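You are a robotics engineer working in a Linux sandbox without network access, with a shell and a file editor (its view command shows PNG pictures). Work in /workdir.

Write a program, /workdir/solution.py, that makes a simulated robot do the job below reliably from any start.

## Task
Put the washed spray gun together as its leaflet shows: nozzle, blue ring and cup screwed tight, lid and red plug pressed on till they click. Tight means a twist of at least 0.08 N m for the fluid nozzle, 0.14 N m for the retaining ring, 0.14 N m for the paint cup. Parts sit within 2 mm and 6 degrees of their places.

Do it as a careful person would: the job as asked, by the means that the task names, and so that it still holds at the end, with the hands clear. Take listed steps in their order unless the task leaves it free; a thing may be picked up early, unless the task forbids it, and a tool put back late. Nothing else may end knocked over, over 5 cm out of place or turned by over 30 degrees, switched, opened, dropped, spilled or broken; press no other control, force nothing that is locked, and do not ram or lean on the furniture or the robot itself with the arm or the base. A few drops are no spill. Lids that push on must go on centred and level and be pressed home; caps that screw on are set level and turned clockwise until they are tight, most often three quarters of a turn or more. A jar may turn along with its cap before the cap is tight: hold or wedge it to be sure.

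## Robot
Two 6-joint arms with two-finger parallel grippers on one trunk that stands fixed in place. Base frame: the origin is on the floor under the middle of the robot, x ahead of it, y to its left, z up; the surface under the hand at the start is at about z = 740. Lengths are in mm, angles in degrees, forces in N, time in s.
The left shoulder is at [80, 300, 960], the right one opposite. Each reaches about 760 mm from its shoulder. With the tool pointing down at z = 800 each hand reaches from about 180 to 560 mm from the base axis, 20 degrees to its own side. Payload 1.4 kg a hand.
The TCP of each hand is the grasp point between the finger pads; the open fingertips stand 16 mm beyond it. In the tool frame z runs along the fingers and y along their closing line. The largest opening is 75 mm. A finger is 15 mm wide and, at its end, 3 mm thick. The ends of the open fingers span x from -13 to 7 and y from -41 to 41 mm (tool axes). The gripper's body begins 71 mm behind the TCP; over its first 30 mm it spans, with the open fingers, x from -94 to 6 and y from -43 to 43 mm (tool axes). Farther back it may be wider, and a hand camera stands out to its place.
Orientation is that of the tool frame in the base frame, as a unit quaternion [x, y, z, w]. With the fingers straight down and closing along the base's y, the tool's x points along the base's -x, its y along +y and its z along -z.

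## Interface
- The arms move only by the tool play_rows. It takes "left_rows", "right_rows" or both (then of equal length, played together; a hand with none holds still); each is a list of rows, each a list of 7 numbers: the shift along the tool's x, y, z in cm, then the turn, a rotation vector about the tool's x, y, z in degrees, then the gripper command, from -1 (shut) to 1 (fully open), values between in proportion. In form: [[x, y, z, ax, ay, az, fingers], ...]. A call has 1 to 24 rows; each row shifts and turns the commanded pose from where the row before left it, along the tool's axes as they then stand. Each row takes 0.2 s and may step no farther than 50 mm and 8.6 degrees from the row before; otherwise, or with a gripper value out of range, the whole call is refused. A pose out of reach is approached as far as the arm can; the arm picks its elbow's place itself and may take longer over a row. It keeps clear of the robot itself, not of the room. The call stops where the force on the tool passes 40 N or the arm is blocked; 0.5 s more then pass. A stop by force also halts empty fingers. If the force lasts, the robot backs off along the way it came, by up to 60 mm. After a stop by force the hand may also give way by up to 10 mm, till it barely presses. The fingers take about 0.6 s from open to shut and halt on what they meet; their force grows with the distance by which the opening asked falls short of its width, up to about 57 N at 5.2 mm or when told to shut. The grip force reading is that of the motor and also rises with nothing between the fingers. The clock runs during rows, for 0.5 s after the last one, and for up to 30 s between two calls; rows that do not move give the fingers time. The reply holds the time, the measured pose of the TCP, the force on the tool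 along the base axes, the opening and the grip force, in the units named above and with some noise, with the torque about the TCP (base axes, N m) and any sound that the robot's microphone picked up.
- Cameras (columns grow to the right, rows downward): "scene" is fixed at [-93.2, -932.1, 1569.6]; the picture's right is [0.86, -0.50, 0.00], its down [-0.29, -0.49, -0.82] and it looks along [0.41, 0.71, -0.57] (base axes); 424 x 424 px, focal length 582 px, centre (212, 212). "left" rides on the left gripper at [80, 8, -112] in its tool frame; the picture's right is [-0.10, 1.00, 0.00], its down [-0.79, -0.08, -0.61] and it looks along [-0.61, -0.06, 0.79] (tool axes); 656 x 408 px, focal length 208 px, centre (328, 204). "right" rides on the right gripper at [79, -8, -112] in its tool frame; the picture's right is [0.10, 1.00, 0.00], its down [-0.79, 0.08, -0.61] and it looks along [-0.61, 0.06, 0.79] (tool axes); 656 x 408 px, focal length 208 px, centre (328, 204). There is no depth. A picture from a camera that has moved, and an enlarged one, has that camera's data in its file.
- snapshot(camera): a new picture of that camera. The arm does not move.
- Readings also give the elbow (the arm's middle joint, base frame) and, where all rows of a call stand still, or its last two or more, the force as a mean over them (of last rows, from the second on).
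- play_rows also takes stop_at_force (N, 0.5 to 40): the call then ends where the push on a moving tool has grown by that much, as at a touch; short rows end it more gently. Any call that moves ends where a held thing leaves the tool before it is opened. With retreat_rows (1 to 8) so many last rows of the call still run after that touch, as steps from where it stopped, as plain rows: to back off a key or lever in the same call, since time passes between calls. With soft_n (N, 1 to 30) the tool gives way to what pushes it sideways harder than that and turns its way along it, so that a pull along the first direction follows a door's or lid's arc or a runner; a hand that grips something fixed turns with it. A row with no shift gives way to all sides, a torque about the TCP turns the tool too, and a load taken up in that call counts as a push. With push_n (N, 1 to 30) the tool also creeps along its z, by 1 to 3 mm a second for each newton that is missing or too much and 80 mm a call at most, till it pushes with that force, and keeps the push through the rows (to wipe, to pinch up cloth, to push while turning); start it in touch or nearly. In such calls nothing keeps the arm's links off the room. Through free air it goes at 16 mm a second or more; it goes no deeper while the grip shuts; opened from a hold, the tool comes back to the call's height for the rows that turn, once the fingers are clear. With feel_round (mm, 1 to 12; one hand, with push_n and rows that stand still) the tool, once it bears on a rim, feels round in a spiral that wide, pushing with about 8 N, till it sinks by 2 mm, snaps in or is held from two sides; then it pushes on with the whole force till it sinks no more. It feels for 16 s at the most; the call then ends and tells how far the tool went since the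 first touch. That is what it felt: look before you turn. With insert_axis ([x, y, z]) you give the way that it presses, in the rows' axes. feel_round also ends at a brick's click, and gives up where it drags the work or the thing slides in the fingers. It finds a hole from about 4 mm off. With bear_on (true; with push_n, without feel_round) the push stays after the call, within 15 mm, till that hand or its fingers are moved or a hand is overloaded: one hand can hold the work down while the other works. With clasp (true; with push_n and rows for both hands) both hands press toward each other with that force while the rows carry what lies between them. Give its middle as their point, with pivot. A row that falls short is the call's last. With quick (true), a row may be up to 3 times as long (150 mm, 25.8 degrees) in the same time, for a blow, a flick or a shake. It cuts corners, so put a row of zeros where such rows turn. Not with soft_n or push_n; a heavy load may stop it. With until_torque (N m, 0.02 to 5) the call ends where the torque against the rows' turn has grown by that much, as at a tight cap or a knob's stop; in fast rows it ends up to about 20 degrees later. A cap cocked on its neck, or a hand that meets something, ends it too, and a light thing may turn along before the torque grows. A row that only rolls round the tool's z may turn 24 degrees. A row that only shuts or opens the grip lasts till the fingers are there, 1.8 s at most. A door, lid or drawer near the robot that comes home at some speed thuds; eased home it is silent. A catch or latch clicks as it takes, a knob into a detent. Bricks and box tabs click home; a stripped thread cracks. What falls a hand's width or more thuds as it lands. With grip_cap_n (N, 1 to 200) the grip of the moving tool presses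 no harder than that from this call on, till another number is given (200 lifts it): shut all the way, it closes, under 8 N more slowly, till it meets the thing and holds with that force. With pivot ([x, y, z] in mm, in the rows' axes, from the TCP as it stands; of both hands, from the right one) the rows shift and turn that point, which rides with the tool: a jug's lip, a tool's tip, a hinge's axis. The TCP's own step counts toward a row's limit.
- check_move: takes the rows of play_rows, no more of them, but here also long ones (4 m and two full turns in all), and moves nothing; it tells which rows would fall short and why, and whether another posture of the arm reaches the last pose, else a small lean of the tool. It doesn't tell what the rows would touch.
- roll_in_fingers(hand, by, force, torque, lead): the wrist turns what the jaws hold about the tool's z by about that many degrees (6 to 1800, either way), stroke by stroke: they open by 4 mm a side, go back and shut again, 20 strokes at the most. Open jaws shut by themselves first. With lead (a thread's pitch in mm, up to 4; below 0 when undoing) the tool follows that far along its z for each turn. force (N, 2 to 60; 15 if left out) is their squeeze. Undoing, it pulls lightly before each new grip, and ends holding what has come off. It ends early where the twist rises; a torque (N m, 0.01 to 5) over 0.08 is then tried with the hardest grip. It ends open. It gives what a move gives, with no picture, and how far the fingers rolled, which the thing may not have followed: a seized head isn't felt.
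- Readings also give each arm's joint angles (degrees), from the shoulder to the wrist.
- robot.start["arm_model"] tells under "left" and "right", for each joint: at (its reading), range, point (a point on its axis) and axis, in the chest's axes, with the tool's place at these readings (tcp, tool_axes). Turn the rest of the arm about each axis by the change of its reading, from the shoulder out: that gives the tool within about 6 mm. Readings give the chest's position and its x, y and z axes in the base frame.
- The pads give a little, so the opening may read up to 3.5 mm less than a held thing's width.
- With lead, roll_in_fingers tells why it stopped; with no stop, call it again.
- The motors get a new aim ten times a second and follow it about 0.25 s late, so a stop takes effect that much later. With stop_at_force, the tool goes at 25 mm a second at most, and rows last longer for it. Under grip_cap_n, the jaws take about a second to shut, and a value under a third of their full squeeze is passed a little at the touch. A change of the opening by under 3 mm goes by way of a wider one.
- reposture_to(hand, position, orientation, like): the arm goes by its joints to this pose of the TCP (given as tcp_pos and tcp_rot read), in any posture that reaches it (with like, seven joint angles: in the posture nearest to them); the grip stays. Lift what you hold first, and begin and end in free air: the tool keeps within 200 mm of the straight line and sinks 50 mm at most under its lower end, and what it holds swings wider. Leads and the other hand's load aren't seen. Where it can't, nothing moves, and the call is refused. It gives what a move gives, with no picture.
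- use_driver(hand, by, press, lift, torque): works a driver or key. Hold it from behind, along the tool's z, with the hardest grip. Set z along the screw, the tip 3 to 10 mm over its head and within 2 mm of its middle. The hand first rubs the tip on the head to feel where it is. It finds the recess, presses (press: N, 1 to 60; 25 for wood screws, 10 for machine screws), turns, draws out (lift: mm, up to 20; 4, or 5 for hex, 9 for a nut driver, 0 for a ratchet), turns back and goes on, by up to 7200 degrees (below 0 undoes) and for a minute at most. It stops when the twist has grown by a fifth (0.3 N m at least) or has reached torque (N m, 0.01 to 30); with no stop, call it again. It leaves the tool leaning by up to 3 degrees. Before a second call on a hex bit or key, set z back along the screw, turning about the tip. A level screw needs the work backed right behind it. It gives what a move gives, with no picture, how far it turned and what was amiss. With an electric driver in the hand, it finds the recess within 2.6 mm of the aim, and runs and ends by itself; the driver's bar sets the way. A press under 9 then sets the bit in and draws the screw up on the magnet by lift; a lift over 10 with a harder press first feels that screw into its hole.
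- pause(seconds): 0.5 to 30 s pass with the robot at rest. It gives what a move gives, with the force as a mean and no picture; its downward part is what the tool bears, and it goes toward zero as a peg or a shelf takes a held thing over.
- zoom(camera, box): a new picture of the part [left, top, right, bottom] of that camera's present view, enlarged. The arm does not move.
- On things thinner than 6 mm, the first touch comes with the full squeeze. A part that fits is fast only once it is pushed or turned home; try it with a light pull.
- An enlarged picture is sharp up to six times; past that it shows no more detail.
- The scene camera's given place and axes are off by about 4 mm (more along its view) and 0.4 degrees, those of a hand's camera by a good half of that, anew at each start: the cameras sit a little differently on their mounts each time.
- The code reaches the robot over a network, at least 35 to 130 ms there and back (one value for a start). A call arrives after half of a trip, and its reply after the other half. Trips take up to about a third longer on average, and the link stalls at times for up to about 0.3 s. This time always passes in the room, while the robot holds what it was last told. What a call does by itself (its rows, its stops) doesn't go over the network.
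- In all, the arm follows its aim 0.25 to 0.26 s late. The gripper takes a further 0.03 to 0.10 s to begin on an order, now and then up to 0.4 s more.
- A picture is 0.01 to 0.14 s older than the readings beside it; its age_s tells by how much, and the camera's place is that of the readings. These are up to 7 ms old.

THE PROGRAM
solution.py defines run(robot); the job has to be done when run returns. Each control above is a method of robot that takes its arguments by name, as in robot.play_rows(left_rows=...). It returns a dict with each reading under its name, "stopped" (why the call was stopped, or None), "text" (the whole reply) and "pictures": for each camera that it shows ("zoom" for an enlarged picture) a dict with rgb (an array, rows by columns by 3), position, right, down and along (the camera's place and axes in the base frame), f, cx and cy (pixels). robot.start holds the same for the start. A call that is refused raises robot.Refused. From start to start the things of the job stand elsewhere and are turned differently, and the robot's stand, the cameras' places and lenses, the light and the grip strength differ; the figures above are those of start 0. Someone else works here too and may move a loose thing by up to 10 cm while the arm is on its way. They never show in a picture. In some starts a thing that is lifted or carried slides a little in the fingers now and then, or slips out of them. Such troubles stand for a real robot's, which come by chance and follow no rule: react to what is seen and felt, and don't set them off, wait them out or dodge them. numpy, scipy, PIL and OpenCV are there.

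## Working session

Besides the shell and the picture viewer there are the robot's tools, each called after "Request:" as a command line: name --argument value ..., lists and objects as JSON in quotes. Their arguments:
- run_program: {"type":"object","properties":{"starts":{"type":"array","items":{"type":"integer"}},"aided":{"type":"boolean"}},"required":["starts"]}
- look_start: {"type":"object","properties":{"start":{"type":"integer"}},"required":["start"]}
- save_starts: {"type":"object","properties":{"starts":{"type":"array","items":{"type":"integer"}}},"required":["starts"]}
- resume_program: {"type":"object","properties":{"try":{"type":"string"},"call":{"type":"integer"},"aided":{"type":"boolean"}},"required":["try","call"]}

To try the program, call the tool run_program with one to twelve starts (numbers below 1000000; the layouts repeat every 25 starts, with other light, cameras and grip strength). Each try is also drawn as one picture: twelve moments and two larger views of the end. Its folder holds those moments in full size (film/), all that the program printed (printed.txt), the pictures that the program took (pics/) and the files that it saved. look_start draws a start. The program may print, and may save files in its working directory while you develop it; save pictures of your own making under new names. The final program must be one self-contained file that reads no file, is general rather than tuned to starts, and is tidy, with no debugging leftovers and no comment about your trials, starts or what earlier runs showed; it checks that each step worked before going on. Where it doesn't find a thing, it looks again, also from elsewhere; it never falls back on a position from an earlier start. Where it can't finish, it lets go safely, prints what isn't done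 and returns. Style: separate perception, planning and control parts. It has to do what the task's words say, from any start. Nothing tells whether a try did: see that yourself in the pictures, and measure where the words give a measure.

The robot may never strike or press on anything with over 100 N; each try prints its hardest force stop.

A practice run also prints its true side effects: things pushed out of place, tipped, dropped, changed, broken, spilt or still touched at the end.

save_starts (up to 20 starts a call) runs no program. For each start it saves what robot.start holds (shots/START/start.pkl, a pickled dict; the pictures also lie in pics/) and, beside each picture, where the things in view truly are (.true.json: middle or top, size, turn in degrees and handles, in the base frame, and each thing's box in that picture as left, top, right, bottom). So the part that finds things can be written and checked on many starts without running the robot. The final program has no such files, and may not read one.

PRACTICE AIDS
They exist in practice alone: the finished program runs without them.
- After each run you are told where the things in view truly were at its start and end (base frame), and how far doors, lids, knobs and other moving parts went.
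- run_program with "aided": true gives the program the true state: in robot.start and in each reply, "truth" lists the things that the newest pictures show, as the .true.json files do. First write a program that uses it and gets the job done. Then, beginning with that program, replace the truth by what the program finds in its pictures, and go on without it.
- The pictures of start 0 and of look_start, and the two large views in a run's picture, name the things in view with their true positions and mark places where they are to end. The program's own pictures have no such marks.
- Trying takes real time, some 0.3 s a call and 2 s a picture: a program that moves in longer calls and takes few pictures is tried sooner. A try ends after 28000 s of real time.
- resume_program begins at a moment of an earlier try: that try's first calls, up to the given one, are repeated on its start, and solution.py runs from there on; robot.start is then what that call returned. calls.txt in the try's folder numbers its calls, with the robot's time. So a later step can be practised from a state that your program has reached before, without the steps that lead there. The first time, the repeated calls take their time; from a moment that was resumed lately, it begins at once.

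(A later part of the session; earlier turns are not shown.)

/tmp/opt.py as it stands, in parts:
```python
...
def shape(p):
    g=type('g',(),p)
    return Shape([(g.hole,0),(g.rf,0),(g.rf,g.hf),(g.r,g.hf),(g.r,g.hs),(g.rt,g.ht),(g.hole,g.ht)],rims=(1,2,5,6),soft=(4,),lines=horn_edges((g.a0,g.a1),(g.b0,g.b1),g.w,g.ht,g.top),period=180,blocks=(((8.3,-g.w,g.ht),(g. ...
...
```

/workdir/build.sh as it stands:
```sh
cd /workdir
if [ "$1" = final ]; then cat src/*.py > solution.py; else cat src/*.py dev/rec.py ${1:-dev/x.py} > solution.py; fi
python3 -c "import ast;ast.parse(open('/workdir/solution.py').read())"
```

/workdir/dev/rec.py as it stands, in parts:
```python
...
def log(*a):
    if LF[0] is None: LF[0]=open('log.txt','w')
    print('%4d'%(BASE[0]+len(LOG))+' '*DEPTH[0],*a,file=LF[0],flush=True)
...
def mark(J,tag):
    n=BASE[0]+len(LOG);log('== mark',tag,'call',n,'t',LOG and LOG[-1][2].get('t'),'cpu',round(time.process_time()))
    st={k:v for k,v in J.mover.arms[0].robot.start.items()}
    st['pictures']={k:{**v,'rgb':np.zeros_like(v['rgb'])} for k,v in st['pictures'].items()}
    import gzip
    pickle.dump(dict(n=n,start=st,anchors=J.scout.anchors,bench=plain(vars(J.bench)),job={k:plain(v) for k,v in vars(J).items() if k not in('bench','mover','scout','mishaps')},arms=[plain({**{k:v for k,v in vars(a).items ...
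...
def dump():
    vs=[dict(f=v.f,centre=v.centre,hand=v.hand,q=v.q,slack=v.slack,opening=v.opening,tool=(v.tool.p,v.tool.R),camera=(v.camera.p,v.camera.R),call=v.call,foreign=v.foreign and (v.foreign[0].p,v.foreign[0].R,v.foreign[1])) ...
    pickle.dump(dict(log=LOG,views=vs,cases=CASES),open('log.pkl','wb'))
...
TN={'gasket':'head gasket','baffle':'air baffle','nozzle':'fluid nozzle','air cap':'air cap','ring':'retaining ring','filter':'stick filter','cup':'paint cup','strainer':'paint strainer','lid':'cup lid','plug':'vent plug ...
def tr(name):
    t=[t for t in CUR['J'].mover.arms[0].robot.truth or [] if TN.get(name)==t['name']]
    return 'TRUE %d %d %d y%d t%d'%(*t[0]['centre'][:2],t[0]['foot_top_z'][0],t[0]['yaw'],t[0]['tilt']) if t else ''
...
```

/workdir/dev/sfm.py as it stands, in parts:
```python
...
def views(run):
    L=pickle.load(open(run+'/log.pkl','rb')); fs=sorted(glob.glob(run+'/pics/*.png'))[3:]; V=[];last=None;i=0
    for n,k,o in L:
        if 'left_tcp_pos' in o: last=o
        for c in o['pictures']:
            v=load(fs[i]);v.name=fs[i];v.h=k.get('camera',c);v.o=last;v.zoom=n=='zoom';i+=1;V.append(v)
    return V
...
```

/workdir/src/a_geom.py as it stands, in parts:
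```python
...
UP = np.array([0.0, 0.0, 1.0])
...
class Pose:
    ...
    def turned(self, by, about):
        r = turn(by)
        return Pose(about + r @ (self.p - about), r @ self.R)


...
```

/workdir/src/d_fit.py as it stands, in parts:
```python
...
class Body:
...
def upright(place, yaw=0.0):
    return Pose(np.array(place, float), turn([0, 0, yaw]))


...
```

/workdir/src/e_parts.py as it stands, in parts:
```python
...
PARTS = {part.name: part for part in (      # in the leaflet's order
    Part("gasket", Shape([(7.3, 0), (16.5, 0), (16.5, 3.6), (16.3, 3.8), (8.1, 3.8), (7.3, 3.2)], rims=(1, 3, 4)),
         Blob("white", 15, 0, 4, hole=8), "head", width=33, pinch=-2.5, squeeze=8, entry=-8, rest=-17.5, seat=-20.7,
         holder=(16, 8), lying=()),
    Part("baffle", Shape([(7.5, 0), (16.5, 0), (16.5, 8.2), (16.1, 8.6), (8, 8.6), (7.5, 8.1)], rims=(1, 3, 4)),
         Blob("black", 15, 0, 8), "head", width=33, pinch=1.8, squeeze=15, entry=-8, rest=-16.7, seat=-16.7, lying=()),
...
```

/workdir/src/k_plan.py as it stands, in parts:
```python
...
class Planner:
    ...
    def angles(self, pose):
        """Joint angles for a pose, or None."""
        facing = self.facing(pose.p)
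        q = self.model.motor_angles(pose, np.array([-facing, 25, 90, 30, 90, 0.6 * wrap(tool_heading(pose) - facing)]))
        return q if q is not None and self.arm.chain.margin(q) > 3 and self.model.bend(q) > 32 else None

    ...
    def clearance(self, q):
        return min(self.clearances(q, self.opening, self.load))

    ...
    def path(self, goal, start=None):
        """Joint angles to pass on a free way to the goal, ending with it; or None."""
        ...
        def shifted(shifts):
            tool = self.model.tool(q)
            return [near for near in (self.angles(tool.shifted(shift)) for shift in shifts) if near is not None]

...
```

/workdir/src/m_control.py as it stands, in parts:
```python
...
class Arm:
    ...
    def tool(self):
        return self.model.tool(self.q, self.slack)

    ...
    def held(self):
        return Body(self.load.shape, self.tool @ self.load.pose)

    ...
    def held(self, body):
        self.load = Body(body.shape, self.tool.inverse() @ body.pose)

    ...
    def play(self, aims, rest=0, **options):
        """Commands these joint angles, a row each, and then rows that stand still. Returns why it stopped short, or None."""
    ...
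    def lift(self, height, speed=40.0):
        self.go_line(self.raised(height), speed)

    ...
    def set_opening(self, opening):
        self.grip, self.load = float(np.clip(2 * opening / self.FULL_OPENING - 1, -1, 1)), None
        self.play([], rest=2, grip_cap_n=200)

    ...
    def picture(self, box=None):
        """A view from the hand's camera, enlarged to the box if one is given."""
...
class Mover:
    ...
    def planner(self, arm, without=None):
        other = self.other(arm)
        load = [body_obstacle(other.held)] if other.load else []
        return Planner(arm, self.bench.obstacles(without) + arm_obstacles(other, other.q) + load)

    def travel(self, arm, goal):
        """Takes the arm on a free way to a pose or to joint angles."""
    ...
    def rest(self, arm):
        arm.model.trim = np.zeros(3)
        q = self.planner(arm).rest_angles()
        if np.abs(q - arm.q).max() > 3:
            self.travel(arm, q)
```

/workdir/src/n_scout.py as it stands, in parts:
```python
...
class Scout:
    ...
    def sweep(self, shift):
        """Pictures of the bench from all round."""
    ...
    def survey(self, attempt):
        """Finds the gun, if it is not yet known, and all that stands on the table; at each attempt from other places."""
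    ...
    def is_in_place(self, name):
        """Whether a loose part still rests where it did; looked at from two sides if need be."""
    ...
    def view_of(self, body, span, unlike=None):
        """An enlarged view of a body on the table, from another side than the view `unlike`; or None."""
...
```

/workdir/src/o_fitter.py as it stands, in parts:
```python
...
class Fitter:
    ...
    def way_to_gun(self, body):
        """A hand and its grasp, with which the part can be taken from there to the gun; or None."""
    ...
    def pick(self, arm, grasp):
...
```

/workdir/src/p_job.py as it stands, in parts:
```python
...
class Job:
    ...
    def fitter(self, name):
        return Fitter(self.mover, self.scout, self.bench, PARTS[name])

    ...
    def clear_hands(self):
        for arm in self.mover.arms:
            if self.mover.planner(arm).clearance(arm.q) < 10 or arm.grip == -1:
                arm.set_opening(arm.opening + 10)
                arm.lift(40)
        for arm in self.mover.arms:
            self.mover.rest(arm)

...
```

```bash
cd /workdir && cat src/k_plan.py
```

```text
# =====================================================================================
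# Planning: what is in the way
# =====================================================================================

@dataclass
class Obstacle:
    """A box, or with `round` a cylinder about its z, grown by `pad`."""
    pose: Pose
    half: tuple
    pad: float = 0.0
    round: bool = False


def rod(a, b, radius):
    along = unit(np.subtract(b, a) + 1e-6)
    across = unit(np.cross(along, [0.6, 0.48, 0.64]))
    axes = np.array([across, np.cross(along, across), along]).T
    return Obstacle(Pose(np.add(a, b) / 2, axes), (0, 0, np.linalg.norm(np.subtract(b, a)) / 2), radius)


def drum(frame, radius, low, high):
    return Obstacle(frame @ upright([0, 0, (low + high) / 2]), (radius, radius, (high - low) / 2), round=True)


def block(frame, x, y, z):
    return Obstacle(frame @ upright(np.mean([x, y, z], axis=1)), np.ptp([x, y, z], axis=1) / 2)


class Room:
    """A set of obstacles that tells the distance to the nearest."""

    def __init__(self, obstacles):
        self.places = np.array([o.pose.p for o in obstacles])[:, None]
        self.axes = np.array([o.pose.R for o in obstacles])
        self.halves = np.array([o.half for o in obstacles], float)[:, None]
        self.pads = np.array([o.pad for o in obstacles])[:, None]
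        self.round = np.array([o.round for o in obstacles])

    def distance(self, points):
        local = np.abs((points - self.places) @ self.axes)
        local[self.round, :, 0] = np.hypot(local[self.round, :, 0], local[self.round, :, 1])
        local[self.round, :, 1] = 0
        beyond = local - self.halves
        return (np.linalg.norm(np.maximum(beyond, 0), axis=2) + np.minimum(beyond.max(2), 0) - self.pads).min(0)


def gun_obstacles(gun):
    """gun: the frame at the top of the head, with x toward the handle."""
    aside, height = INLET_FROM_HEAD
    inlet = gun @ upright([-aside, 0, height])
    handle = gun @ Pose(np.array([71.5, 0, -112.5]), turn([0, 14.4, 0]))
    rods = [((128, 0, -125), (148, 0, -130), 8), ((15, 0, -52), (92, 0, -65), 10), ((-15, 0, -76), (-aside, 0, -76), 11),
            ((0, -28, -103), (0, 28, -103), 11)]
    return ([drum(gun, 7, -21, 0), drum(gun, 18, -145, -20.7), drum(inlet, 7, -13, 0), drum(inlet, 11, -35, -12),
             block(handle, (-59, 59), (-12, 12), (-16, 16)),
             block(gun, (50, 90), (-28, 28), (-181, -96)), block(gun, (-32, 112), (-42, 42), (-181, -174))]
            + [rod(gun.out(a), gun.out(b), radius) for a, b, radius in rods])


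def body_obstacle(body):
    return drum(body.pose, body.shape.radius, body.shape.bottom, body.shape.top)


CAMERA_BALL = (np.array([75.0, 0.0, -121.0]), 25.0)


def arm_obstacles(arm, q):
    """One arm as it stands in the way of the other, with the berth that the robot keeps between them."""
    tool, joints = arm.model.tool(q), arm.model.joints(q)
    wide = arm.opening / 2
    solids = [rod(joints[1], joints[2], 50), rod(joints[2], joints[3], 45), rod(joints[3], joints[4], 42),
              rod(joints[4], tool.out([-44, 0, -110]), 42), block(tool, (-94, 8), (-wide - 40, wide + 40), (-101, -50)),
              block(tool, (-60, 7), (-wide - 25, wide + 25), (-50, -20)), block(tool, (-25, 7), (-wide - 10, wide + 10), (-20, 16)),
              rod(tool.out([0, 0, -120]), tool.out(CAMERA_BALL[0]), CAMERA_BALL[1] + 8)]
    return [replace(solid, pad=solid.pad + 25) for solid in solids]


def strung(a, b, count):
    return np.linspace(np.array(a, float), np.array(b, float), count)


def finger_points(opening):
    """Points on the edges of the fingers, in the tool frame."""
    edges = [strung(a, b, 5) for solid in hand_solids(opening)[:4] for a, b in zip(solid[:4], solid[4:])]
    return np.vstack(edges)


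def bulk_balls(model, q):
    """Balls that cover the arm and the hand, but for the fingers."""
    tool, joints = model.tool(q), model.joints(q)
    plate = [(x, y, -85) for x in (-80, -44, -8) for y in (-31, 0, 31)]
    groups = [(tool.out(plate), 22), (tool.out(strung((10, 0, -120), (60, 0, -120), 3)), 18), (tool.out([CAMERA_BALL[0]]), CAMERA_BALL[1]),
              (strung(tool.out([-44, 0, -120]), joints[4], 3), 40), (strung(joints[4], joints[3], 3), 42), (strung(joints[3], joints[2], 7), 45)]
    return np.vstack([g for g, _ in groups]), np.concatenate([np.full(len(g), radius) for g, radius in groups])


def load_points(body):
    """Points round a held body, in its pose's parent frame."""
    angles = np.radians(np.arange(0, 360, 30))
    heights = np.linspace(0, body.shape.top, 4)
    return body.pose.out([(body.shape.radius * np.cos(a), body.shape.radius * np.sin(a), z) for a in angles for z in heights])


# =====================================================================================
# Planning: grasps, viewpoints and paths
# =====================================================================================

FINGER_GAP = 6.0        # between each open finger and the part, where there is room
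LEANS = range(10, 56, 5)


@dataclass
class Grasp:
    body: Body          # the part, as it was seen
    pose: Pose          # of the tool on it
    width: float
    opening: float
    lift: np.ndarray    # the way from there into free air
    put: float = 0.0    # the hand's heading at the gun
    span: tuple = ()    # the headings that it can have there; none if the grasp only serves to move the part

    def on(self, body):
        """The tool's pose on the part as it is seen now."""
        if body.lies:
            twist = wrap(bearing(body.axis) - bearing(self.body.axis))
        else:
            twist = wrap(body.yaw - self.body.yaw, 60) * (body.shape.period == 60)
        return self.pose.turned(UP * twist, self.body.middle).shifted(body.middle - self.body.middle)


def grasp_pose(part, foot, heading, lean):
    """The tool's pose that holds the upright part, whose lowest point is at foot, between the fingertips."""
    axes = tool_axes(heading, lean)
    short = np.interp(lean, (12, 37, 60, 85), (5, 0, 0, -5))
    return Pose(foot + part.pinch * UP - short * level_way(heading) - axes @ FINGER_CORNER, axes)


def kept_over(floor, pose):
    """The tool's pose, raised as far as its fingers need to clear the floor."""
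    return pose.shifted(UP * max(floor + 1 - pose.out(finger_points(0))[:, 2].min(), 0))


def fitting_holds(part, body, facing, lean):
    """Poses of the tool in which it holds the part so that this stands upright when the hand has that lean."""
    if body.lies:
        headings = [bearing(body.axis)]
    else:
        headings = facing + (wrap(body.yaw - facing, 60) + np.array([-60, 0, 60]) if part.by_flats else np.arange(-110, 111, 10))
    poses = [grasp_pose(part, body.pose.p, heading, lean).turned(swing(UP, body.axis), body.pose.p) for heading in headings]
    return [kept_over(body.lowest, pose) for pose in poses] if body.lies else poses


def moving_holds(part, body, facing):
    """Further holds that serve to move the part, as (the tool's pose, the width between the fingers, a cost).

    The fingers may stop short of the middle of a part, and take a lying one by its ends.
    """
    if not body.lies:
        high, width = replace(part, pinch=part.highest_pinch), 2 * part.shape.radius if part.by_flats else part.width
        return [(grasp_pose(high, body.pose.p - short * width * level_way(heading), heading, lean).turned(swing(UP, body.axis), body.pose.p), width, 10 * short)
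                for lean in (0, 15, 30, 40, 45, 50, 53, 56, 58) for heading in facing + np.arange(-110, 111, 10) for short in (0, 0.07, 0.14, 0.2)]
    across, holds = (body.pose.out([0, 0, part.pinch + 3]), part.width, 0), []
    for aside, (point, width, cost) in zip((0, 180, 90, -90), [across] * 2 + [(body.middle, part.shape.top, 1)] * 2):
        for lean in range(-30, 51, 10) if width < 60 else ():
            axes = tool_axes(bearing(body.axis) + aside, lean)
            holds.append((kept_over(body.lowest, Pose(point - axes @ [0, 0, 11], axes)), width, cost))
    return holds


def free_spots(bench, name, shoulder):
    """Places on the table with room round them for a hand and the named part, the handiest first."""
    spots = np.array([(x, y, bench.table + 5) for x in range(330, 601, 30) for y in range(-360, 361, 30)])
    room = Room(bench.things(name)).distance(spots)
    merit = np.minimum(room, 80) - 0.2 * np.abs(np.linalg.norm((spots - shoulder)[:, :2], axis=1) - 400)
    return [spots[n] - 5 * UP for n in np.argsort(-merit) if room[n] > 40][:6]


class Planner:
    """Judges the poses of one arm among obstacles."""
    BERTH = 16.0        # kept on the way

    def __init__(self, arm, obstacles, tried=()):
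        self.arm, self.model, self.room = arm, arm.model, Room(obstacles)
        self.shoulder, self.opening, self.load = arm.chain.shoulder, arm.opening, arm.load
        self.tried = tried      # poses of the tool in grasps that came to nothing

    def angles(self, pose):
        """Joint angles for a pose, or None."""
        facing = self.facing(pose.p)
        q = self.model.motor_angles(pose, np.array([-facing, 25, 90, 30, 90, 0.6 * wrap(tool_heading(pose) - facing)]))
        return q if q is not None and self.arm.chain.margin(q) > 3 and self.model.bend(q) > 32 else None

    def clearances(self, q, opening, load=None, graze=0.0):
        """How far the fingers, with what they hold, and the rest of the arm stay from everything.

        The ends of the fingers count as `graze` higher than they are, where they are meant to come near what is below.
        """
        tool = self.model.tool(q)
        tips = tool.out(finger_points(opening) if load is None else np.vstack([finger_points(opening), load_points(load)]))
        tips[:, 2] = np.maximum(tips[:, 2], tips[:, 2].min() + graze)
        centres, radii = bulk_balls(self.model, q)
        gaps = self.room.distance(np.vstack([tips, centres]))
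        return gaps[:len(tips)].min(), (gaps[len(tips):] - radii).min()

    def clearance(self, q):
        return min(self.clearances(q, self.opening, self.load))

    def cost(self, pose, opening, tip_room=6.0):
        """Low for a pose well within reach and well clear; infinite for one that cannot be had."""
        q = self.angles(pose)
        if q is None:
            return np.inf
        tips, bulk = self.clearances(q, opening, graze=4.0)
        if tips < tip_room / 3 or bulk < 4:
            return np.inf
        tight = [1 - self.arm.chain.margin(q) / 20, 1 - (self.model.bend(q) - 32) / 30, 1 - tips / tip_room, 1 - bulk / 25]
        return float((np.maximum(tight, 0) ** 2).sum())

    def facing(self, point):
        return bearing(point - self.shoulder)

    def is_free(self, start, goal):
        """Whether the straight way between two postures keeps its berth, or near its ends what they have."""
        tools = [self.arm.chain.pose(q) for q in (start, goal)]
        length = np.linalg.norm(tools[1].p - tools[0].p) + 3 * np.abs(goal - start).max()
        first, last = (min(gap, 0.7 * gap) for gap in map(self.clearance, (start, goal)))
        return all(self.clearance(start + t * (goal - start)) >= min(self.BERTH, first + 0.06 * t * length, last + 0.06 * (1 - t) * length)
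                   for t in np.linspace(0, 1, int(length / 20) + 3)[1:-1])

    def path(self, goal, start=None):
        """Joint angles to pass on a free way to the goal, ending with it; or None."""
        ends = [self.arm.q if start is None else start, goal]
        if any(end is None for end in ends) or self.clearance(goal) < 1:
            return None
        if self.is_free(*ends):
            return [goal]
        stops = np.array(ends + [self.rest_angles()] + [q for end in ends for q in self.retreats(end)])
        lengths = np.abs(stops[:, None] - stops).max(2) + 5
        is_free = functools.lru_cache(None)(lambda a, b: self.is_free(stops[a], stops[b]))
        while (onward := dijkstra(lengths, indices=1, return_predecessors=True)[1])[0] >= 0:
            way = [0]
            while way[-1] != 1:
                way.append(onward[way[-1]])
            blocked = next((leg for leg in zip(way, way[1:]) if not is_free(*sorted(leg))), None)
            if blocked is None:
                return list(stops[way[1:]])
            lengths[blocked] = lengths[blocked[::-1]] = np.inf
        return None

    def retreats(self, q):
        """Postures that lead away from this one: small steps toward more room while it is tight, then free air above and around."""
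        def shifted(shifts):
            tool = self.model.tool(q)
            return [near for near in (self.angles(tool.shifted(shift)) for shift in shifts) if near is not None]

        def merit(near):
            return min(self.clearance(near), 2 * self.BERTH) + 0.1 * self.model.tool(near).p[2]
        steps, facing = [], self.facing(self.model.tool(q).p)
        while self.clearance(q) < self.BERTH + 4 and len(steps) < 8:
            around = [UP * up + level_way(way) * 12 for up in (0, 20) for way in range(0, 360, 45)] + [20 * UP]
            best = max((near for near in shifted(around) if self.is_free(q, near)), key=merit, default=q)
            if merit(best) < merit(q) + 0.5:
                break
            steps.append(q := best)
        backs = [0 * UP] + [-far * level_way(facing + aside) for far, aside in ((25, 0), (70, 0), (130, 0), (70, 50), (70, -50), (70, 90), (70, -90))]
        shifts = [UP * up + back for up in (20, 55, 110, 180, 260) for back in backs]
        return steps + [far for far in shifted(shifts) if self.clearance(far) > self.BERTH]

    def paces(self, path):
        """How far the tool may go in a row on each leg of a path; the arm cuts corners, so less where it is tight."""
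        gaps = np.array([self.clearance(q) for q in [self.arm.q] + path])
        return np.clip(2.5 * np.minimum(gaps[1:], gaps[:-1]), 15, 40)

    def leads_out(self, grasp):
        """Whether there is a free way between this grasp and the open, even with the part between the open fingers."""
        loaded = copy.copy(self)
        loaded.opening, loaded.load = grasp.opening, Body(grasp.body.shape, grasp.pose.inverse() @ grasp.body.pose)
        return loaded.path(self.rest_angles(), self.angles(grasp.pose.shifted(grasp.lift))) is not None

    def rest_angles(self):
        side = SIDE[self.arm.hand]
        return self.angles(Pose(np.array([300, side * 340, 1000.0]), tool_axes(side * 5, 30)))

    def blockage(self, eye, body):
        """Zero where the eye has a free sight of the body; it grows as obstacles come between."""
        way = unit(eye - body.middle)
        line = strung(body.middle + way * (body.shape.reach + 20), eye - way * 50, 20)
        return max(0.0, 1 - self.room.distance(line).min() / min(body.shape.radius + 6, 20))

    def viewpoint(self, point, headings, elevations, distances, dislike):
        """Joint angles from which the camera sees the point below its fingers, or None. dislike: a cost for each place of the camera."""
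        best, best_cost = None, np.inf
        for heading, elevation, distance in itertools.product(headings, elevations, distances):
            eye = point - distance * (level_way(heading) * np.cos(elevation * RAD) - UP * np.sin(elevation * RAD))
            for below in (22, 32, 12):
                cost = dislike(eye) + distance / 500 + abs(below - 22) / 100
                if cost < best_cost:
                    axes = tool_axes(heading, 52.4 - elevation + below)
                    pose = Pose(eye - axes @ self.model.mount().p, axes)
                    cost += self.cost(pose, self.opening, tip_room=40)
                    if cost < best_cost:
                        best, best_cost = pose, cost
        return None if best is None else self.angles(best)

    def turning_span(self, part, foot, lean, rise):
        """The widest run of headings in which the hand can hold the part at this place and rise from it, and the cost of each."""
        headings = self.facing(foot) + np.arange(-70, 71, 10)
        poses = [grasp_pose(part, foot, heading, lean) for heading in headings]
        costs = np.array([np.inf if self.angles(pose.shifted(rise * UP)) is None else self.cost(pose, part.width + 2 * FINGER_GAP) for pose in poses])
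        runs = [list(run) for good, run in itertools.groupby(range(len(costs)), lambda n: costs[n] < 0.45) if good]
        run = max(runs, key=len, default=[])
        return headings[run], costs[run]

    def best_turning(self, part, foot, rise):
        """The lean at which the hand can turn the part farthest at this place, and the lowest and highest heading; or None."""
        spans = [(lean, self.turning_span(part, foot, lean, rise)[0]) for lean in LEANS]
        lean, span = max(spans, key=lambda pair: min(len(pair[1]), 14) - abs(pair[0] - 28) / 15)
        return (lean, span[0], span[-1]) if len(span) > 3 else None

    def approach(self, body, pose, width, gap):
        """The cost of taking the body in this pose and lifting it clear, and the grasp; or None."""
        opening, heading = width + 2 * gap, tool_heading(pose)
        cost = self.cost(pose, opening, gap) + (wrap(heading - self.facing(pose.p)) / 200) ** 2
        rise, back = 2 * body.middle[2] - body.lowest + 25 - pose.out(FINGER_CORNER)[2], -level_way(heading)
        lifts = [rise * UP, rise * (UP + 0.6 * back), 18 * UP + (body.shape.radius + 35) * back]
        for rank, lift in enumerate(lifts if np.isfinite(cost) else ()):
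            worst = max(self.cost(pose.shifted(lift * share), opening, gap) for share in (0.25, 0.5, 1))
            if np.isfinite(worst):
                cost += min(self.blockage(pose.out(self.model.mount().p) + lift / 2, body), 1)
                cost += sum(0.4 for other in self.tried if np.linalg.norm(rotvec(other.R @ pose.R.T)) < 15)
                return cost + worst / 2 + 0.15 * rank ** 2, Grasp(body, pose, width, opening, lift)
        return None

    def best_first(self, takes):
        """Of these (cost, grasp), the best few that the hand can get to."""
        return filter(self.leads_out, [grasp for _, grasp in sorted(takes, key=lambda take: take[0])[:8]])

    def fitting_grasp(self, part, body, seat, rise, yaw, gap):
        """The best way to take the part and bring it to a seat, or None. yaw: how it should stand there, or None."""
        found = []
        for lean in range(50, 96, 5) if body.lies else LEANS:
            takes = [self.approach(body, pose, part.width, gap) for pose in fitting_holds(part, body, self.facing(body.middle), lean)]
            span, costs = self.turning_span(part, seat, lean, rise) if any(takes) else ((), ())
            if len(span) < (3 if part.fit == "screw" else 1):
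                continue
            middle = (span[0] + span[-1]) / 2
            for cost, grasp in filter(None, takes):
                wanted = middle if yaw is None or body.lies else middle + wrap(tool_heading(grasp.pose) + yaw - body.yaw - middle, 180)
                put = float(np.clip(wanted, span[0], span[-1]))
                cost += ((lean - 30) / 50) ** 2 + np.interp(put, span, costs)
                cost += ((put - middle) / 70) ** 2 + (put != wanted) + max(0, 1 - np.ptp(span) / 70)
                found.append((cost, replace(grasp, put=put, span=(span[0], span[-1]))))
        return next(self.best_first(found), None)

    def moving_grasps(self, part, body, gap):
        """The ways to take the part that only serve to move it, the best first."""
        return self.best_first([(take[0] + cost, take[1]) for pose, width, cost in moving_holds(part, body, self.facing(body.middle))
                                if (take := self.approach(body, pose, width, gap))])

    def new_places(self, grasp, spots):
        """The places at these spots in which the hand can leave the part from this grasp, as (body, the tool's pose)."""
        body = grasp.body
        for spot, aside in itertools.product(spots, (0, 40, -40, 80, -80, 105, -105)):
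            twist = UP * wrap(self.facing(spot) + aside - (bearing(body.axis) if body.lies else tool_heading(grasp.pose)))
            shift = spot - [*body.middle[:2], body.lowest]
            place = body.turned(twist).shifted(shift), grasp.pose.turned(twist, body.middle).shifted(shift)
            if self.approach(*place, grasp.width, FINGER_GAP):
                yield place
```

```bash
cd /workdir && cat dev/xtip.py; echo ------; cat dev/tfall.py; echo -----; cat dev/off.py; echo ----; cat dev/lib.py; echo ----; cat dev/ed.py; ls runs; df -h . | tail -1
```

```text
RESUME=None
def tip(J,name,heading,angle=75,height=35,shift=(0,0)):
    F=J.fitter(name);b=J.bench
    if name not in b.loose or not J.scout.is_in_place(name): log('not there',name);return
    way=F.way_to_gun(b.loose[name])
    if not way: log('no grasp',name);return
    F.pick(*way);a=F.arm;held=a.held;P=J.mover.planner(a)
    for ang,dh,up in itertools.product((angle,60),(0,30,-30,60,-60,90,-90,180),(0,20,40)):
        pose=a.tool.turned(np.cross(UP,level_way(heading+dh))*ang,held.middle)
        pose=pose.shifted(np.array([*shift,b.table+held.shape.reach+height+up-held.middle[2]]))
        q=P.angles(pose)
        if q is not None and P.clearance(q)>5 and P.path(q): break
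    else: log('no tip',name);F.lay_down(F.origin);return
    J.mover.travel(a,q);b.unknown.append(Body(held.shape,upright([*a.held.middle[:2],b.table])));a.set_opening(F.part.width+20);a.play([],rest=8);a.lift(40);a.picture();log('TIPPED',name,heading+dh,ang,tr(name))
    J.mover.rest(a)
_carry=Job.carry_out
def carry(J):
    J.scout.survey(0);s=int(abs(J.bench.loose['lid'].pose.p[0]*100))
    rng=np.random.default_rng(s)
    for name,shift in (('nozzle',(0,0)),('air cap',(0,0)),('ring',(0,0)),('plug',(-10,60)),('filter',(-5,55)),('cup',(-70,-60))):
        if rng.uniform()<0.2: continue
        try: tip(J,name,rng.uniform(0,360),shift=shift,height=2+18*(name in('plug','filter','cup')))
        except Trouble as e: log('!! tip',name,e);J.clear_hands()
    J.bench.loose={}
    _carry(J)
Job.carry_out=carry
------
import sys;sys.path.insert(0,'/workdir/dev')
from off import *
CASES={'36_2':(189,{'air cap':((249,251),(643,254,755)),'filter':((254,256),(458,-277,746)),'cup':((258,260),(457,-336,764)),'plug':((262,263),(688,-90,747))}),
'36_6':(183,{'nozzle':((243,245),(390,94,747)),'air cap':((247,248),(681,19,755)),'ring':((250,252),(566,288,761)),'cup':((255,257),(346,-361,765)),'plug':((259,260),(551,-109,747))})}
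ims=[];rng=np.random.default_rng(int(sys.argv[1]))
for run,(mk,C) in CASES.items():
    J=markjob(run,mk);b=J.bench;off=np.array([475,-60,921])-b.places['head'].pose.p
    for n,(calls,true) in C.items():
        V=getviews(run,lambda v:v.call in calls);part=PARTS[n];t=time.time();p=np.array(true)-off
        g=np.array([*(p[:2]+rng.uniform(-7,7,2)),b.table]);span=10+part.shape.radius/2
        up=[spot_part(v,b.palettes[v.hand],part,Body(part.shape,upright(g+f*UP)),span,b.table,[]) for v in V for f in part.feet]
        f=spot_fallen(V,b.palettes,part,g,span,[])
        print(run,n,'apart %.0f'%angle_between(*[p-v.camera.p for v in V]),'up',[u and round(u.support,2) for u in up],f and (f.body.middle-p,round(f.body.tilt),round(bearing(f.body.axis)),'low %.1f'%(f.body.lowest-b.table),'s %.2f'%f.support,f.count),'%.1fs'%(time.time()-t))
        if f: ims+=[cv2.resize(draw(v,[f.body],crop=part.shape.reach*1.4),(230,230))[::-1,::-1] for v in V]
while len(ims)%6: ims.append(ims[0]*0)
Image.fromarray(np.vstack([np.hstack(ims[i:i+6]) for i in range(0,len(ims),6)])).save('/tmp/m.png')
-----
import sys;sys.path.insert(0,'/workdir/dev')
from lib import *
import lib,gzip
_src=open('/workdir/dev/rec.py').read()
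exec(_src[_src.index('def SHAPES'):_src.index('def mark(')].replace('globals()[o[1]]','vars(lib)[o[1]]'))
def markjob(run,n=None):
    fs=sorted(glob.glob(rundir(run)+'/mark_*.pkl'),key=lambda f:int(f.split('_')[-1][:-4]))
    d=pickle.load(gzip.open(fs[1] if n is None else rundir(run)+f'/mark_{n}.pkl','rb'))
    class R: start=d['start'];Refused=Exception
    J=Job(R);vars(J.bench).update(unplain(d['bench']));J.scout.anchors=d['anchors'];J.done=d['job']['done']
    for a,v in zip(J.mover.arms,d['arms']):
        v=unplain(v);a.model.params=v.pop('params');a.model.stand=v.pop('stand');a.model.trim=v.pop('trim');vars(a).update(v)
    return J
def getviews(run,keep):
    D,V=loadrun(run,False);out=[]
    for v,d in zip(V,D['views']):
        if keep(v):
            v.rgb=np.array(Image.open(v.file).convert('RGB'));v.foreign=d['foreign'] and (Pose(*d['foreign'][:2]),d['foreign'][2]);out.append(v)
    return out
----
import glob,pickle,json,os,sys,time
_ns=globals()
for _f in sorted(glob.glob('/workdir/src/*.py')): exec(compile(open(_f).read(),_f,'exec'),_ns)
from PIL import Image
np.set_printoptions(precision=2,suppress=True,linewidth=200)
sys.path.insert(0,'/workdir/dev')
from mont import mont
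def lastrun(): return sorted(glob.glob('/workdir/runs/*'))[-1]
def rundir(n):
    n=str(n).split('_');return glob.glob(f'/workdir/runs/{int(n[0]):03d}_'+(f'start{n[1]}' if len(n)>1 else '*'))[0]
def truth(s):
    T={}
    for c in ('scene','left','right'):
        d=json.load(open(f'/workdir/shots/{s}/pics/000_{c}.true.json'))
        for t in (d if isinstance(d,list) else d['things']): T[t['name']]=t
    return T
def loadrun(n,imgs=True):
    run=rundir(n);D=pickle.load(open(run+'/log.pkl','rb'));fs=[f for f in sorted(glob.glob(run+'/pics/*.png'),key=lambda f:int(os.path.basename(f).split('_')[0])) if not os.path.basename(f).startswith('000_')]
    fs=fs[len(fs)-len(D['views']):];V=[]
    for d,f in zip(D['views'],fs):
        v=View(np.array(Image.open(f).convert('RGB')) if imgs else None,d['f'],d['centre'],d['hand'],d['q'],d['slack'],d['opening'],Pose(*d['tool']),Pose(*d['camera']));v.file=f;v.call=d['call'];V.append(v)
    return D,V
def draw(v,bodies,others=(),col=(255,0,255),up=1,crop=None):
    im=cv2.resize(v.rgb,None,fx=up,fy=up,interpolation=cv2.INTER_CUBIC)
    for b in bodies:
        _,px,_=seen_outline(v,b,.7,[o for o in list(others)+list(bodies) if o is not b])
        for p in (px+.5)*up-.5: cv2.circle(im,tuple(np.round(p*16).astype(int).tolist()),16,col,-1,cv2.LINE_AA,4)
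    if crop:
        c,d=v.project(bodies[0].middle);r=crop*v.f/d*up;c=c*up
        im=cv2.warpAffine(im,np.array([[1,0,r-c[0]],[0,1,r-c[1]]]),(int(2*r),int(2*r)))
    return im
NAMES={'gasket':'head gasket','baffle':'air baffle','nozzle':'fluid nozzle','air cap':'air cap','ring':'retaining ring','filter':'stick filter','cup':'paint cup','strainer':'paint strainer','lid':'cup lid','plug':'vent plug'}
def survey(s,level=True):
    D,V=loadrun(f'24_{s}');C=pickle.load(open(f'/workdir/cache/cal{s}.pkl','rb'))
    for v,c in zip(V,C['views']): v.tool,v.camera=Pose(*c[:2]),Pose(*c[2:])
    if level:
        T=pickle.load(open(f'/workdir/cache/tab{s}.pkl','rb'));st=C['stand']=Pose(*T['stand']);C['table']=T['table'];C['X']=st.out(C['X']);C['P']={}
        for h in HANDS: C['P'][h]=p=Palette.__new__(Palette);vars(p).update(T['P'][h])
        for v in V: v.tool,v.camera=st@v.tool,st@v.camera
    return V,C
def truepos(s):
    T=truth(s);return {n:np.array([*T[m]['centre'][:2],T[m]['foot_top_z'][0]]) for n,m in NAMES.items() if m in T}
----
def sub(f,a,b):
    f='/workdir/'+(f if '/' in f else 'src/'+f.replace('.py','')+'.py');s=open(f).read();assert s.count(a)==1,(f,a,s.count(a));open(f,'w').write(s.replace(a,b))
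def span(f,a,b,new):
    f='/workdir/'+(f if '/' in f else 'src/'+f.replace('.py','')+'.py');s=open(f).read();assert s.count(a)==1,(f,a,s.count(a));i=s.index(a);j=len(s) if b is None else s.index(b,i+1);open(f,'w').write(s[:i]+new+s[j:])
034_start10
034_start11
034_start2
034_start25
034_start26
034_start28
034_start4
034_start5
034_start6
034_start7
034_start8
034_start9
035_start1
035_start10
035_start2
035_start28
035_start4
035_start6
035_start7
035_start8
036_start2
036_start6
036_start7
037_start10
039_start28
039_start4
040_start50
040_start51
040_start52
040_start55
040_start56
040_start57
040_start58
040_start59
040_start60
040_start61
041_start75
041_start76
041_start77
041_start80
042_start12
042_start13
042_start14
042_start15
042_start16
042_start17
042_start18
044_start19
044_start20
044_start21
044_start22
044_start23
044_start24
044_start40
044_start43
045_start27
045_start29
045_start30
045_start31
045_start45
045_start49
045_start65
045_start68
/dev/vda        252G  6.6G   75G   9% /
```

```bash
cd /workdir && for f in runs/*/log.txt; do grep -B12 "EVENT slip" $f | grep -E "MOUNT|take:|EVENT|bring|pick l|pick r" | cut -c1-150 | sed "s|^|$(basename $(dirname $f)) |"; done; grep -l "thud" runs/*/log.txt
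```

```text
034_start11  175 MOUNT nozzle 0
034_start11  188   take: op18.2 F[-0.4 -0.7 -0.2]
034_start11  190   EVENT slip ['TRUE 430 75 733 y55 t124']
035_start10  241   EVENT slip ['TRUE 475 -60 914 y50 t0']
041_start77  483 MOUNT ring 0
041_start77  486  pick left Grasp(ring[606.5   80.08 733.92] y-0.0 t0.0 take -32 lean 40 open 56.0 lift [ 0.  0. 45.] put -41 span [-81.  -1.])
041_start77  505   take: op42.1 F[-0.5  0.6 -0.1]
041_start77  507  bring
041_start77  508   EVENT slip ['TRUE 566 0 740 y139 t180']
045_start45  188 MOUNT nozzle 0
045_start45  193  pick left Grasp(nozzle[402.26 110.02 735.2 ] y54.7 t0.0 take -5 lean 40 open 31.0 lift [ 0.   0.  44.9] put -41 span [-81.  -1.])
045_start45  202   take: op18.4 F[ 0.2 -0.1  0.5]
045_start45  204   EVENT slip ['']
045_start45  310  pick left Grasp(nozzle[322.06   7.71 745.92] y52.1 t89.2 take -37 lean 1 open 31.0 lift [ 0.    0.   39.68] put -31 span [-81.  19.])
045_start45  323   take: op14.8 F[ 2.6 -3.6  9.2]
045_start45  325   EVENT slip ['']
runs/036_start7/log.txt
runs/041_start80/log.txt
runs/042_start18/log.txt
runs/044_start20/log.txt
```

```bash
cd /workdir && cat dev/calls.py; python3 dev/calls.py 45_45 200 208 | cut -c1-330
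```

```text
import sys;sys.path.insert(0,'/workdir/dev')
from lib import *
run=rundir(sys.argv[1]);D=pickle.load(open(run+'/log.pkl','rb'));a,b=int(sys.argv[2]),int(sys.argv[3]);base=int(sys.argv[4]) if len(sys.argv)>4 else 0
for i in range(a-base,b-base+1):
    n,k,r=D['log'][i-1]
    h='left' if 'left_rows' in k else 'right' if 'right_rows' in k else None
    if not h: print(i+base,n);continue
    print(i+base,h,len(k[h+'_rows']),{x:y for x,y in k.items() if 'rows' not in x},r[h+'_tcp_pos'],r[h+'_joint angles'],r[h+'_force'],r[h+'_wrist_torque'],r[h+'_opening'],[l for l in r['text'].split('\n') if l.split(':')[0] not in r and 'allow a turn' not in l])
200 zoom
201 left 1 {} [404.7, 111.9, 753.6] [33.9, 31.2, 0.0, 130.0, -14.9, 108.8, 24.5] [0.2, -0.5, 2.5] [-0.01, 0.08, -0.01] 31.3 []
202 left 2 {'grip_cap_n': 20} [406.0, 111.9, 753.3] [33.9, 31.4, 0.0, 129.7, -14.7, 109.0, 24.6] [0.2, -0.1, 0.5] [-0.04, 0.01, 0.02] 18.4 []
203 left 5 {'stop_at_force': 15.0} [407.5, 111.4, 770.6] [34.0, 28.2, 0.0, 128.9, -10.9, 109.3, 24.6] [1.1, -0.8, -2.0] [0.0, -0.03, 0.01] 18.4 []
204 left 6 {} [408.7, 112.4, 815.5] [33.7, 20.3, 0.0, 126.8, -1.0, 109.3, 24.5] [-0.4, 0.4, 0.6] [0.02, 0.0, -0.02] 0.0 []
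205 left 2 {'grip_cap_n': 200} [408.6, 112.3, 815.5] [33.8, 20.3, 0.0, 126.8, -1.0, 109.3, 24.5] [-0.4, 0.2, 0.6] [-0.02, 0.01, 0.01] 10.0 []
206 left 7 {} [408.5, 112.2, 855.2] [33.8, 14.5, 0.0, 123.3, 8.2, 109.3, 24.5] [0.3, -0.5, -2.2] [0.0, -0.02, 0.0] 10.0 []
207 left 10 {} [304.2, 337.9, 1002.7] [-9.0, -21.3, 0.0, 118.2, 55.5, 89.2, -2.3] [-0.4, -0.1, -2.0] [0.04, -0.04, 0.02] 10.0 []
208 left 2 {'grip_cap_n': 200} [304.1, 337.5, 1003.2] [-9.1, -21.2, 0.0, 118.1, 55.7, 88.8, -2.7] [1.5, 0.5, 1.1] [0.0, -0.01, 0.03] 74.8 []
```

```bash
cd /workdir && cat src/c_table.py && sed -n 1,400p src/a_geom.py | grep -n "def \|^class \|^[A-Z_]* =" ; grep -n "TIPPED\|survey\|find_parts" runs/036_start2/log.txt runs/036_start6/log.txt runs/036_start7/log.txt | cut -c1-150
```

```text
# =====================================================================================
# Perception: the table top
# =====================================================================================

class Grid:
    """Level cells over the part of the bench that the arms can reach."""

    def __init__(self, cell, x=(230, 800), y=(-480, 480)):
        self.cell, self.origin = cell, np.array([x[0], y[0]], float)
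        self.shape = int(np.ptp(x) / cell), int(np.ptp(y) / cell)
        self.places = self.place(np.dstack(np.indices(self.shape)))

    def place(self, index):
        return self.origin + self.cell * np.asarray(index, float)

    def lay(self, view, image, z):
        """What a picture of the view shows at the cells at this height; zero where it shows nothing."""
        corner = np.array([*self.origin, z]) - view.camera.p
        return view.redraw(image, np.array([[0, self.cell, 0], [self.cell, 0, 0], corner]).T, self.shape[::-1])


def tones(rgb):
    """Colours as logarithms: red against green, blue against green, and brightness."""
    red, green, blue = np.moveaxis(np.log(rgb.astype(np.float32) + 8), -1, 0)
    return np.stack([red - green, blue - green, (red + green + blue) / 3], -1)


class Palette:
    """How one camera renders colours: grey is taken from its own hand, the brightness from the table."""

    def __init__(self, views, table):
        grid = Grid(8, x=(280, 620), y=(-350, 350))
        laid = np.vstack([grid.lay(v, np.dstack([tones(v.rgb), np.float32(~hand_mask(v, 5))]), table).reshape(-1, 4) for v in views])
        samples = laid[laid[:, 3] > 0.99, :3]
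        usual = np.median(samples, 0)
        for _ in range(5):
            usual = np.median(samples[(np.abs(samples - usual) < [0.1, 0.1, 0.5]).all(1)], 0)
        hand = np.vstack([v.rgb[hand_mask(v, 0)] for v in views[::3]])
        grey = np.median(tones(hand[hand.mean(1) > np.median(hand)]), 0)
        self.zero = np.array([grey[0], grey[1], usual[2]], np.float32)
        self.table = usual - self.zero

    def tones(self, view):
        return tones(view.rgb) - self.zero


def fit_table(views, palettes, guess):
    """The plane on which the grain of the table agrees between the views: its height at the origin, and its two slopes."""
    grid, tile = Grid(2, x=(260, 700), y=(-400, 400)), 20
    grains = []
    for view in views:
        colours = palettes[view.hand].tones(view)
        like = (np.abs(cv2.GaussianBlur(colours, (0, 0), 1) - palettes[view.hand].table) < [0.15, 0.15, 0.5]).all(2)
        bare = cv2.erode(np.float32(like & ~hand_mask(view, 5)), np.ones((5, 5)))
        grains.append(np.dstack([colours[..., 2], bare]))
    heights, agreement = guess + np.arange(-30, 31, 2.0), []
    for z in heights:
        total = squares = count = 0
        for view, grain in zip(views, grains):
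            shade, bare = cv2.split(grid.lay(view, grain, z))
            bare = np.float32(bare > 0.99)
            smooth = cv2.GaussianBlur(shade * bare, (0, 0), 3) / (cv2.GaussianBlur(bare, (0, 0), 3) + 1e-3)
            fine = np.tanh((shade - smooth) * bare / 0.03)
            total, squares, count = total + fine, squares + fine ** 2, count + bare
        agreement.append(cv2.resize((total ** 2 - squares) / (count * (count - 1) + 20), None, fx=1 / tile, fy=1 / tile, interpolation=cv2.INTER_AREA).ravel())
    agreement = np.array(agreement)
    best = np.clip(agreement.argmax(0), 1, len(heights) - 2)
    below, here, above = (agreement[best + k, np.arange(len(best))] for k in (-1, 0, 1))
    sharpness = np.maximum(2 * here - below - above, 1e-6)
    z = heights[best] + np.clip((above - below) / sharpness, -1, 1)
    terms = np.c_[np.ones(len(z)), grid.places[tile // 2::tile, tile // 2::tile].reshape(-1, 2)]
    plane = np.array([np.median(z), 0, 0])
    for scale in (8, 5, 3, 2, 1.5, 1, 1):
        weight = np.sqrt(np.minimum(sharpness, np.median(sharpness))) / (1 + ((z - terms @ plane) / scale) ** 2)
        plane = np.linalg.lstsq(terms * weight[:, None], z * weight, rcond=None)[0]
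    return plane


def levelling(plane, pivot):
    """The turn about a point of the table that makes the table level, and the table's height then."""
    point = np.array([*pivot, plane[0] + plane[1:] @ pivot])
    return upright(np.zeros(3)).turned(swing([-plane[1], -plane[2], 1], UP), point), point[2]
21:UP = np.array([0.0, 0.0, 1.0])
22:RAD = np.pi / 180
23:HANDS = ("left", "right")
24:SIDE = {"left": 1.0, "right": -1.0}
27:def unit(v):
32:def skew(v):
40:def turn(rotvec):
45:def rotvec(matrix):
50:def nearest_rotation(matrix):
55:def angle_between(a, b):
59:def swing(a, b):
64:def bearing(v):
68:def wrap(angle, period=360.0):
72:def level_way(heading):
77:class Pose:
82:    def __matmul__(self, other):
85:    def inverse(self):
88:    def out(self, points):
92:    def into(self, points):
96:    def shifted(self, by):
99:    def turned(self, by, about):
104:def tool_axes(heading, lean, roll=0.0):
110:def tool_heading(tool):
115:class Posture:
121:    def jacobian(self, point=None):
126:    def weight(self):
135:class Chain:
139:    def __init__(self, start, hand):
148:    def posture(self, q):
158:    def pose(self, q):
161:    def solve(self, goal, guess, forward=None):
175:    def margin(self, q):
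180:class ArmModel:
192:    def __init__(self, start, hand):
200:    def error_basis(self, q, slack):
210:    def errors(self, q, slack=0.0):
213:    def tool(self, q, slack=0.0):
216:    def joints(self, q):
220:    def mount(self):
224:    def bend(self, q):
228:    def motor_angles(self, goal, guess, slack=0.0):
234:def camera_pose(picture):
240:class View:
253:    def project(self, points):
259:    def rays(self, pixels):
263:    def redraw(self, image, plane, size, smoothing=cv2.INTER_LINEAR):
272:    def shows(self, pixels, border=0):
278:def box_corners(x, y, z):
282:FINGER_SECTIONS = ((16, -6.5, 7, 2.6), (-6, -26, 7, 8.5), (-58, -70, 7, 40), (-72, -70, 7, 40))    # z, x from, x to, thickness
283:FINGER_CORNER = np.array([7.0, 0.0, 16.0])      # the lowest point of the fingers when the hand leans
286:def hand_solids(opening):
296:def hand_mask(view, grow):
runs/036_start2/log.txt:1:   0 survey 0
runs/036_start2/log.txt:8:  58  find_parts _
runs/036_start2/log.txt:31:  78  find_parts: clutter [ 513 -447  570   69   30] [450 141  52  49   8] [489 369  65  33  18] [585 450 252  57  30] [495
runs/036_start2/log.txt:50: 112 TIPPED air cap 189.93480093666 60 TRUE 643 254 733 y-105 t98
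runs/036_start2/log.txt:59: 135 TIPPED ring 253.2582798718662 60 TRUE 609 142 740 y-105 t0
runs/036_start2/log.txt:66: 152 TIPPED plug 274.71218841511586 60 TRUE 688 -90 737 y180 t90
runs/036_start2/log.txt:73: 172 TIPPED filter 128.0306240960345 60 TRUE 458 -277 738 y-86 t90
runs/036_start2/log.txt:80: 188 TIPPED cup 273.27265133257686 75 TRUE 457 -336 729 y-102 t90
runs/036_start6/log.txt:1:   0 survey 0
runs/036_start6/log.txt:8:  58  find_parts _
runs/036_start6/log.txt:31:  78  find_parts: clutter [ 513 -447  570   69   30] [446 141  52  52   8] [486 369  67  33  18] [582 450 246  57  30] [492
runs/036_start6/log.txt:45: 106 TIPPED nozzle 84.07646540849551 75 TRUE 390 94 730 y-6 t124
runs/036_start6/log.txt:52: 122 TIPPED air cap 52.22385300590797 75 TRUE 681 19 731 y-6 t98
runs/036_start6/log.txt:59: 142 TIPPED ring 444.29720403383556 75 TRUE 566 288 734 y-100 t90
runs/036_start6/log.txt:66: 160 TIPPED plug 281.79132858013253 75 TRUE 551 -109 739 y80 t90
runs/036_start6/log.txt:78: 182 TIPPED cup 256.00307751758584 75 TRUE 346 -361 739 y-78 t90
runs/036_start7/log.txt:1:   0 survey 0
runs/036_start7/log.txt:8:  58  find_parts _
runs/036_start7/log.txt:32:  79  find_parts: clutter [ 513 -444  570   75   30] [248 420  16  16   9] [449 142  49  52   8] [489 372  65  33  18] [494
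runs/036_start7/log.txt:46: 109 TIPPED nozzle 243.9881003599229 75 TRUE 638 214 815 y-35 t74
runs/036_start7/log.txt:81: 174 TIPPED filter 293.3943336093779 75 TRUE 473 -236 738 y145 t90
runs/036_start7/log.txt:88: 192 TIPPED cup 261.66633257233445 75 TRUE 388 -255 733 y62 t90
```

```bash
cd /workdir && cat > dev/xdrop.py <<'EOF'
RESUME=None
def true_of(J,name):
    t=[t for t in J.mover.arms[0].robot.truth or [] if TN.get(name)==t['name']]
    return t[0] if t else None
def drop(J,name,rng):
    F=J.fitter(name);b=J.bench
    if name not in b.loose or not J.scout.is_in_place(name): log('not there',name);return
    way=F.way_to_gun(b.loose[name])
    if not way: log('no grasp',name);return
    F.pick(*way);a=F.arm;held=a.held;P=J.mover.planner(a)
    for _ in range(12):
        ang=rng.uniform(-35,35);up=rng.uniform(0,50)
        pose=a.tool.turned(a.tool.R[:,1]*ang,held.middle).shifted(np.array([*rng.uniform(-8,8,2),up]))
        q=P.angles(pose)
        if q is not None and P.clearance(q)>5 and P.path(q): J.mover.travel(a,q);break
    at=a.held.middle
    a.set_opening(F.part.width+10);a.play([],rest=8);a.lift(30);J.mover.rest(a);a.robot.snapshot(camera='scene');t=true_of(J,name)
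    if t is None: a.picture();t=true_of(J,name)
    log('DROPPED',name,'from',at,'ang %.0f'%ang,tr(name))
    p=np.array(t['centre'][:2]) if t else at[:2]
    b.unknown.append(Body(held.shape,upright([*p,b.table])));return p
def carry(J):
    J.scout.survey(0);b=J.bench;s=int(abs(b.loose['lid'].pose.p[0]*100));rng=np.random.default_rng(s);where={}
    mark(J,'before')
    for name in ('gasket','baffle','nozzle','air cap','ring','strainer','lid','plug','filter','cup'):
        if rng.uniform()<(0.5 if name in('gasket','baffle','strainer','lid') else 0.05): continue
        try: where[name]=drop(J,name,rng)
        except Trouble as e: log('!! drop',name,e);J.clear_hands()
    mark(J,'dropped')
    J.scout.sweep(0*UP)
    T={}
    for name in where:
        J.mover.arms[0].robot.snapshot(camera='scene');t=true_of(J,name)
        p=np.array(t['centre'][:2]) if t else where[name]
        if p is None: continue
        part=PARTS[name];views=[];off=b.places['head'].pose.p[:2]-[475,-60 if b.places['head'].pose.p[1]>-110 else -160]
        g=Body(part.shape,upright([*(p+off+rng.uniform(-5,5,2)),b.table]))
        while len(views)<3 and (v:=J.scout.view_of(g,14+part.shape.radius/2,*views[-1:])): views.append(v);t=true_of(J,name) or t
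        T[name]=dict(calls=[v.call for v in views],truth=t,guess=g.pose.p);log('DATA',name,T[name]['calls'],tr(name))
    pickle.dump(T,open('drops.pkl','wb'))
    J.clear_hands()
Job.carry_out=carry
EOF
sh build.sh dev/xdrop.py && echo ok
```

```text
ok
```

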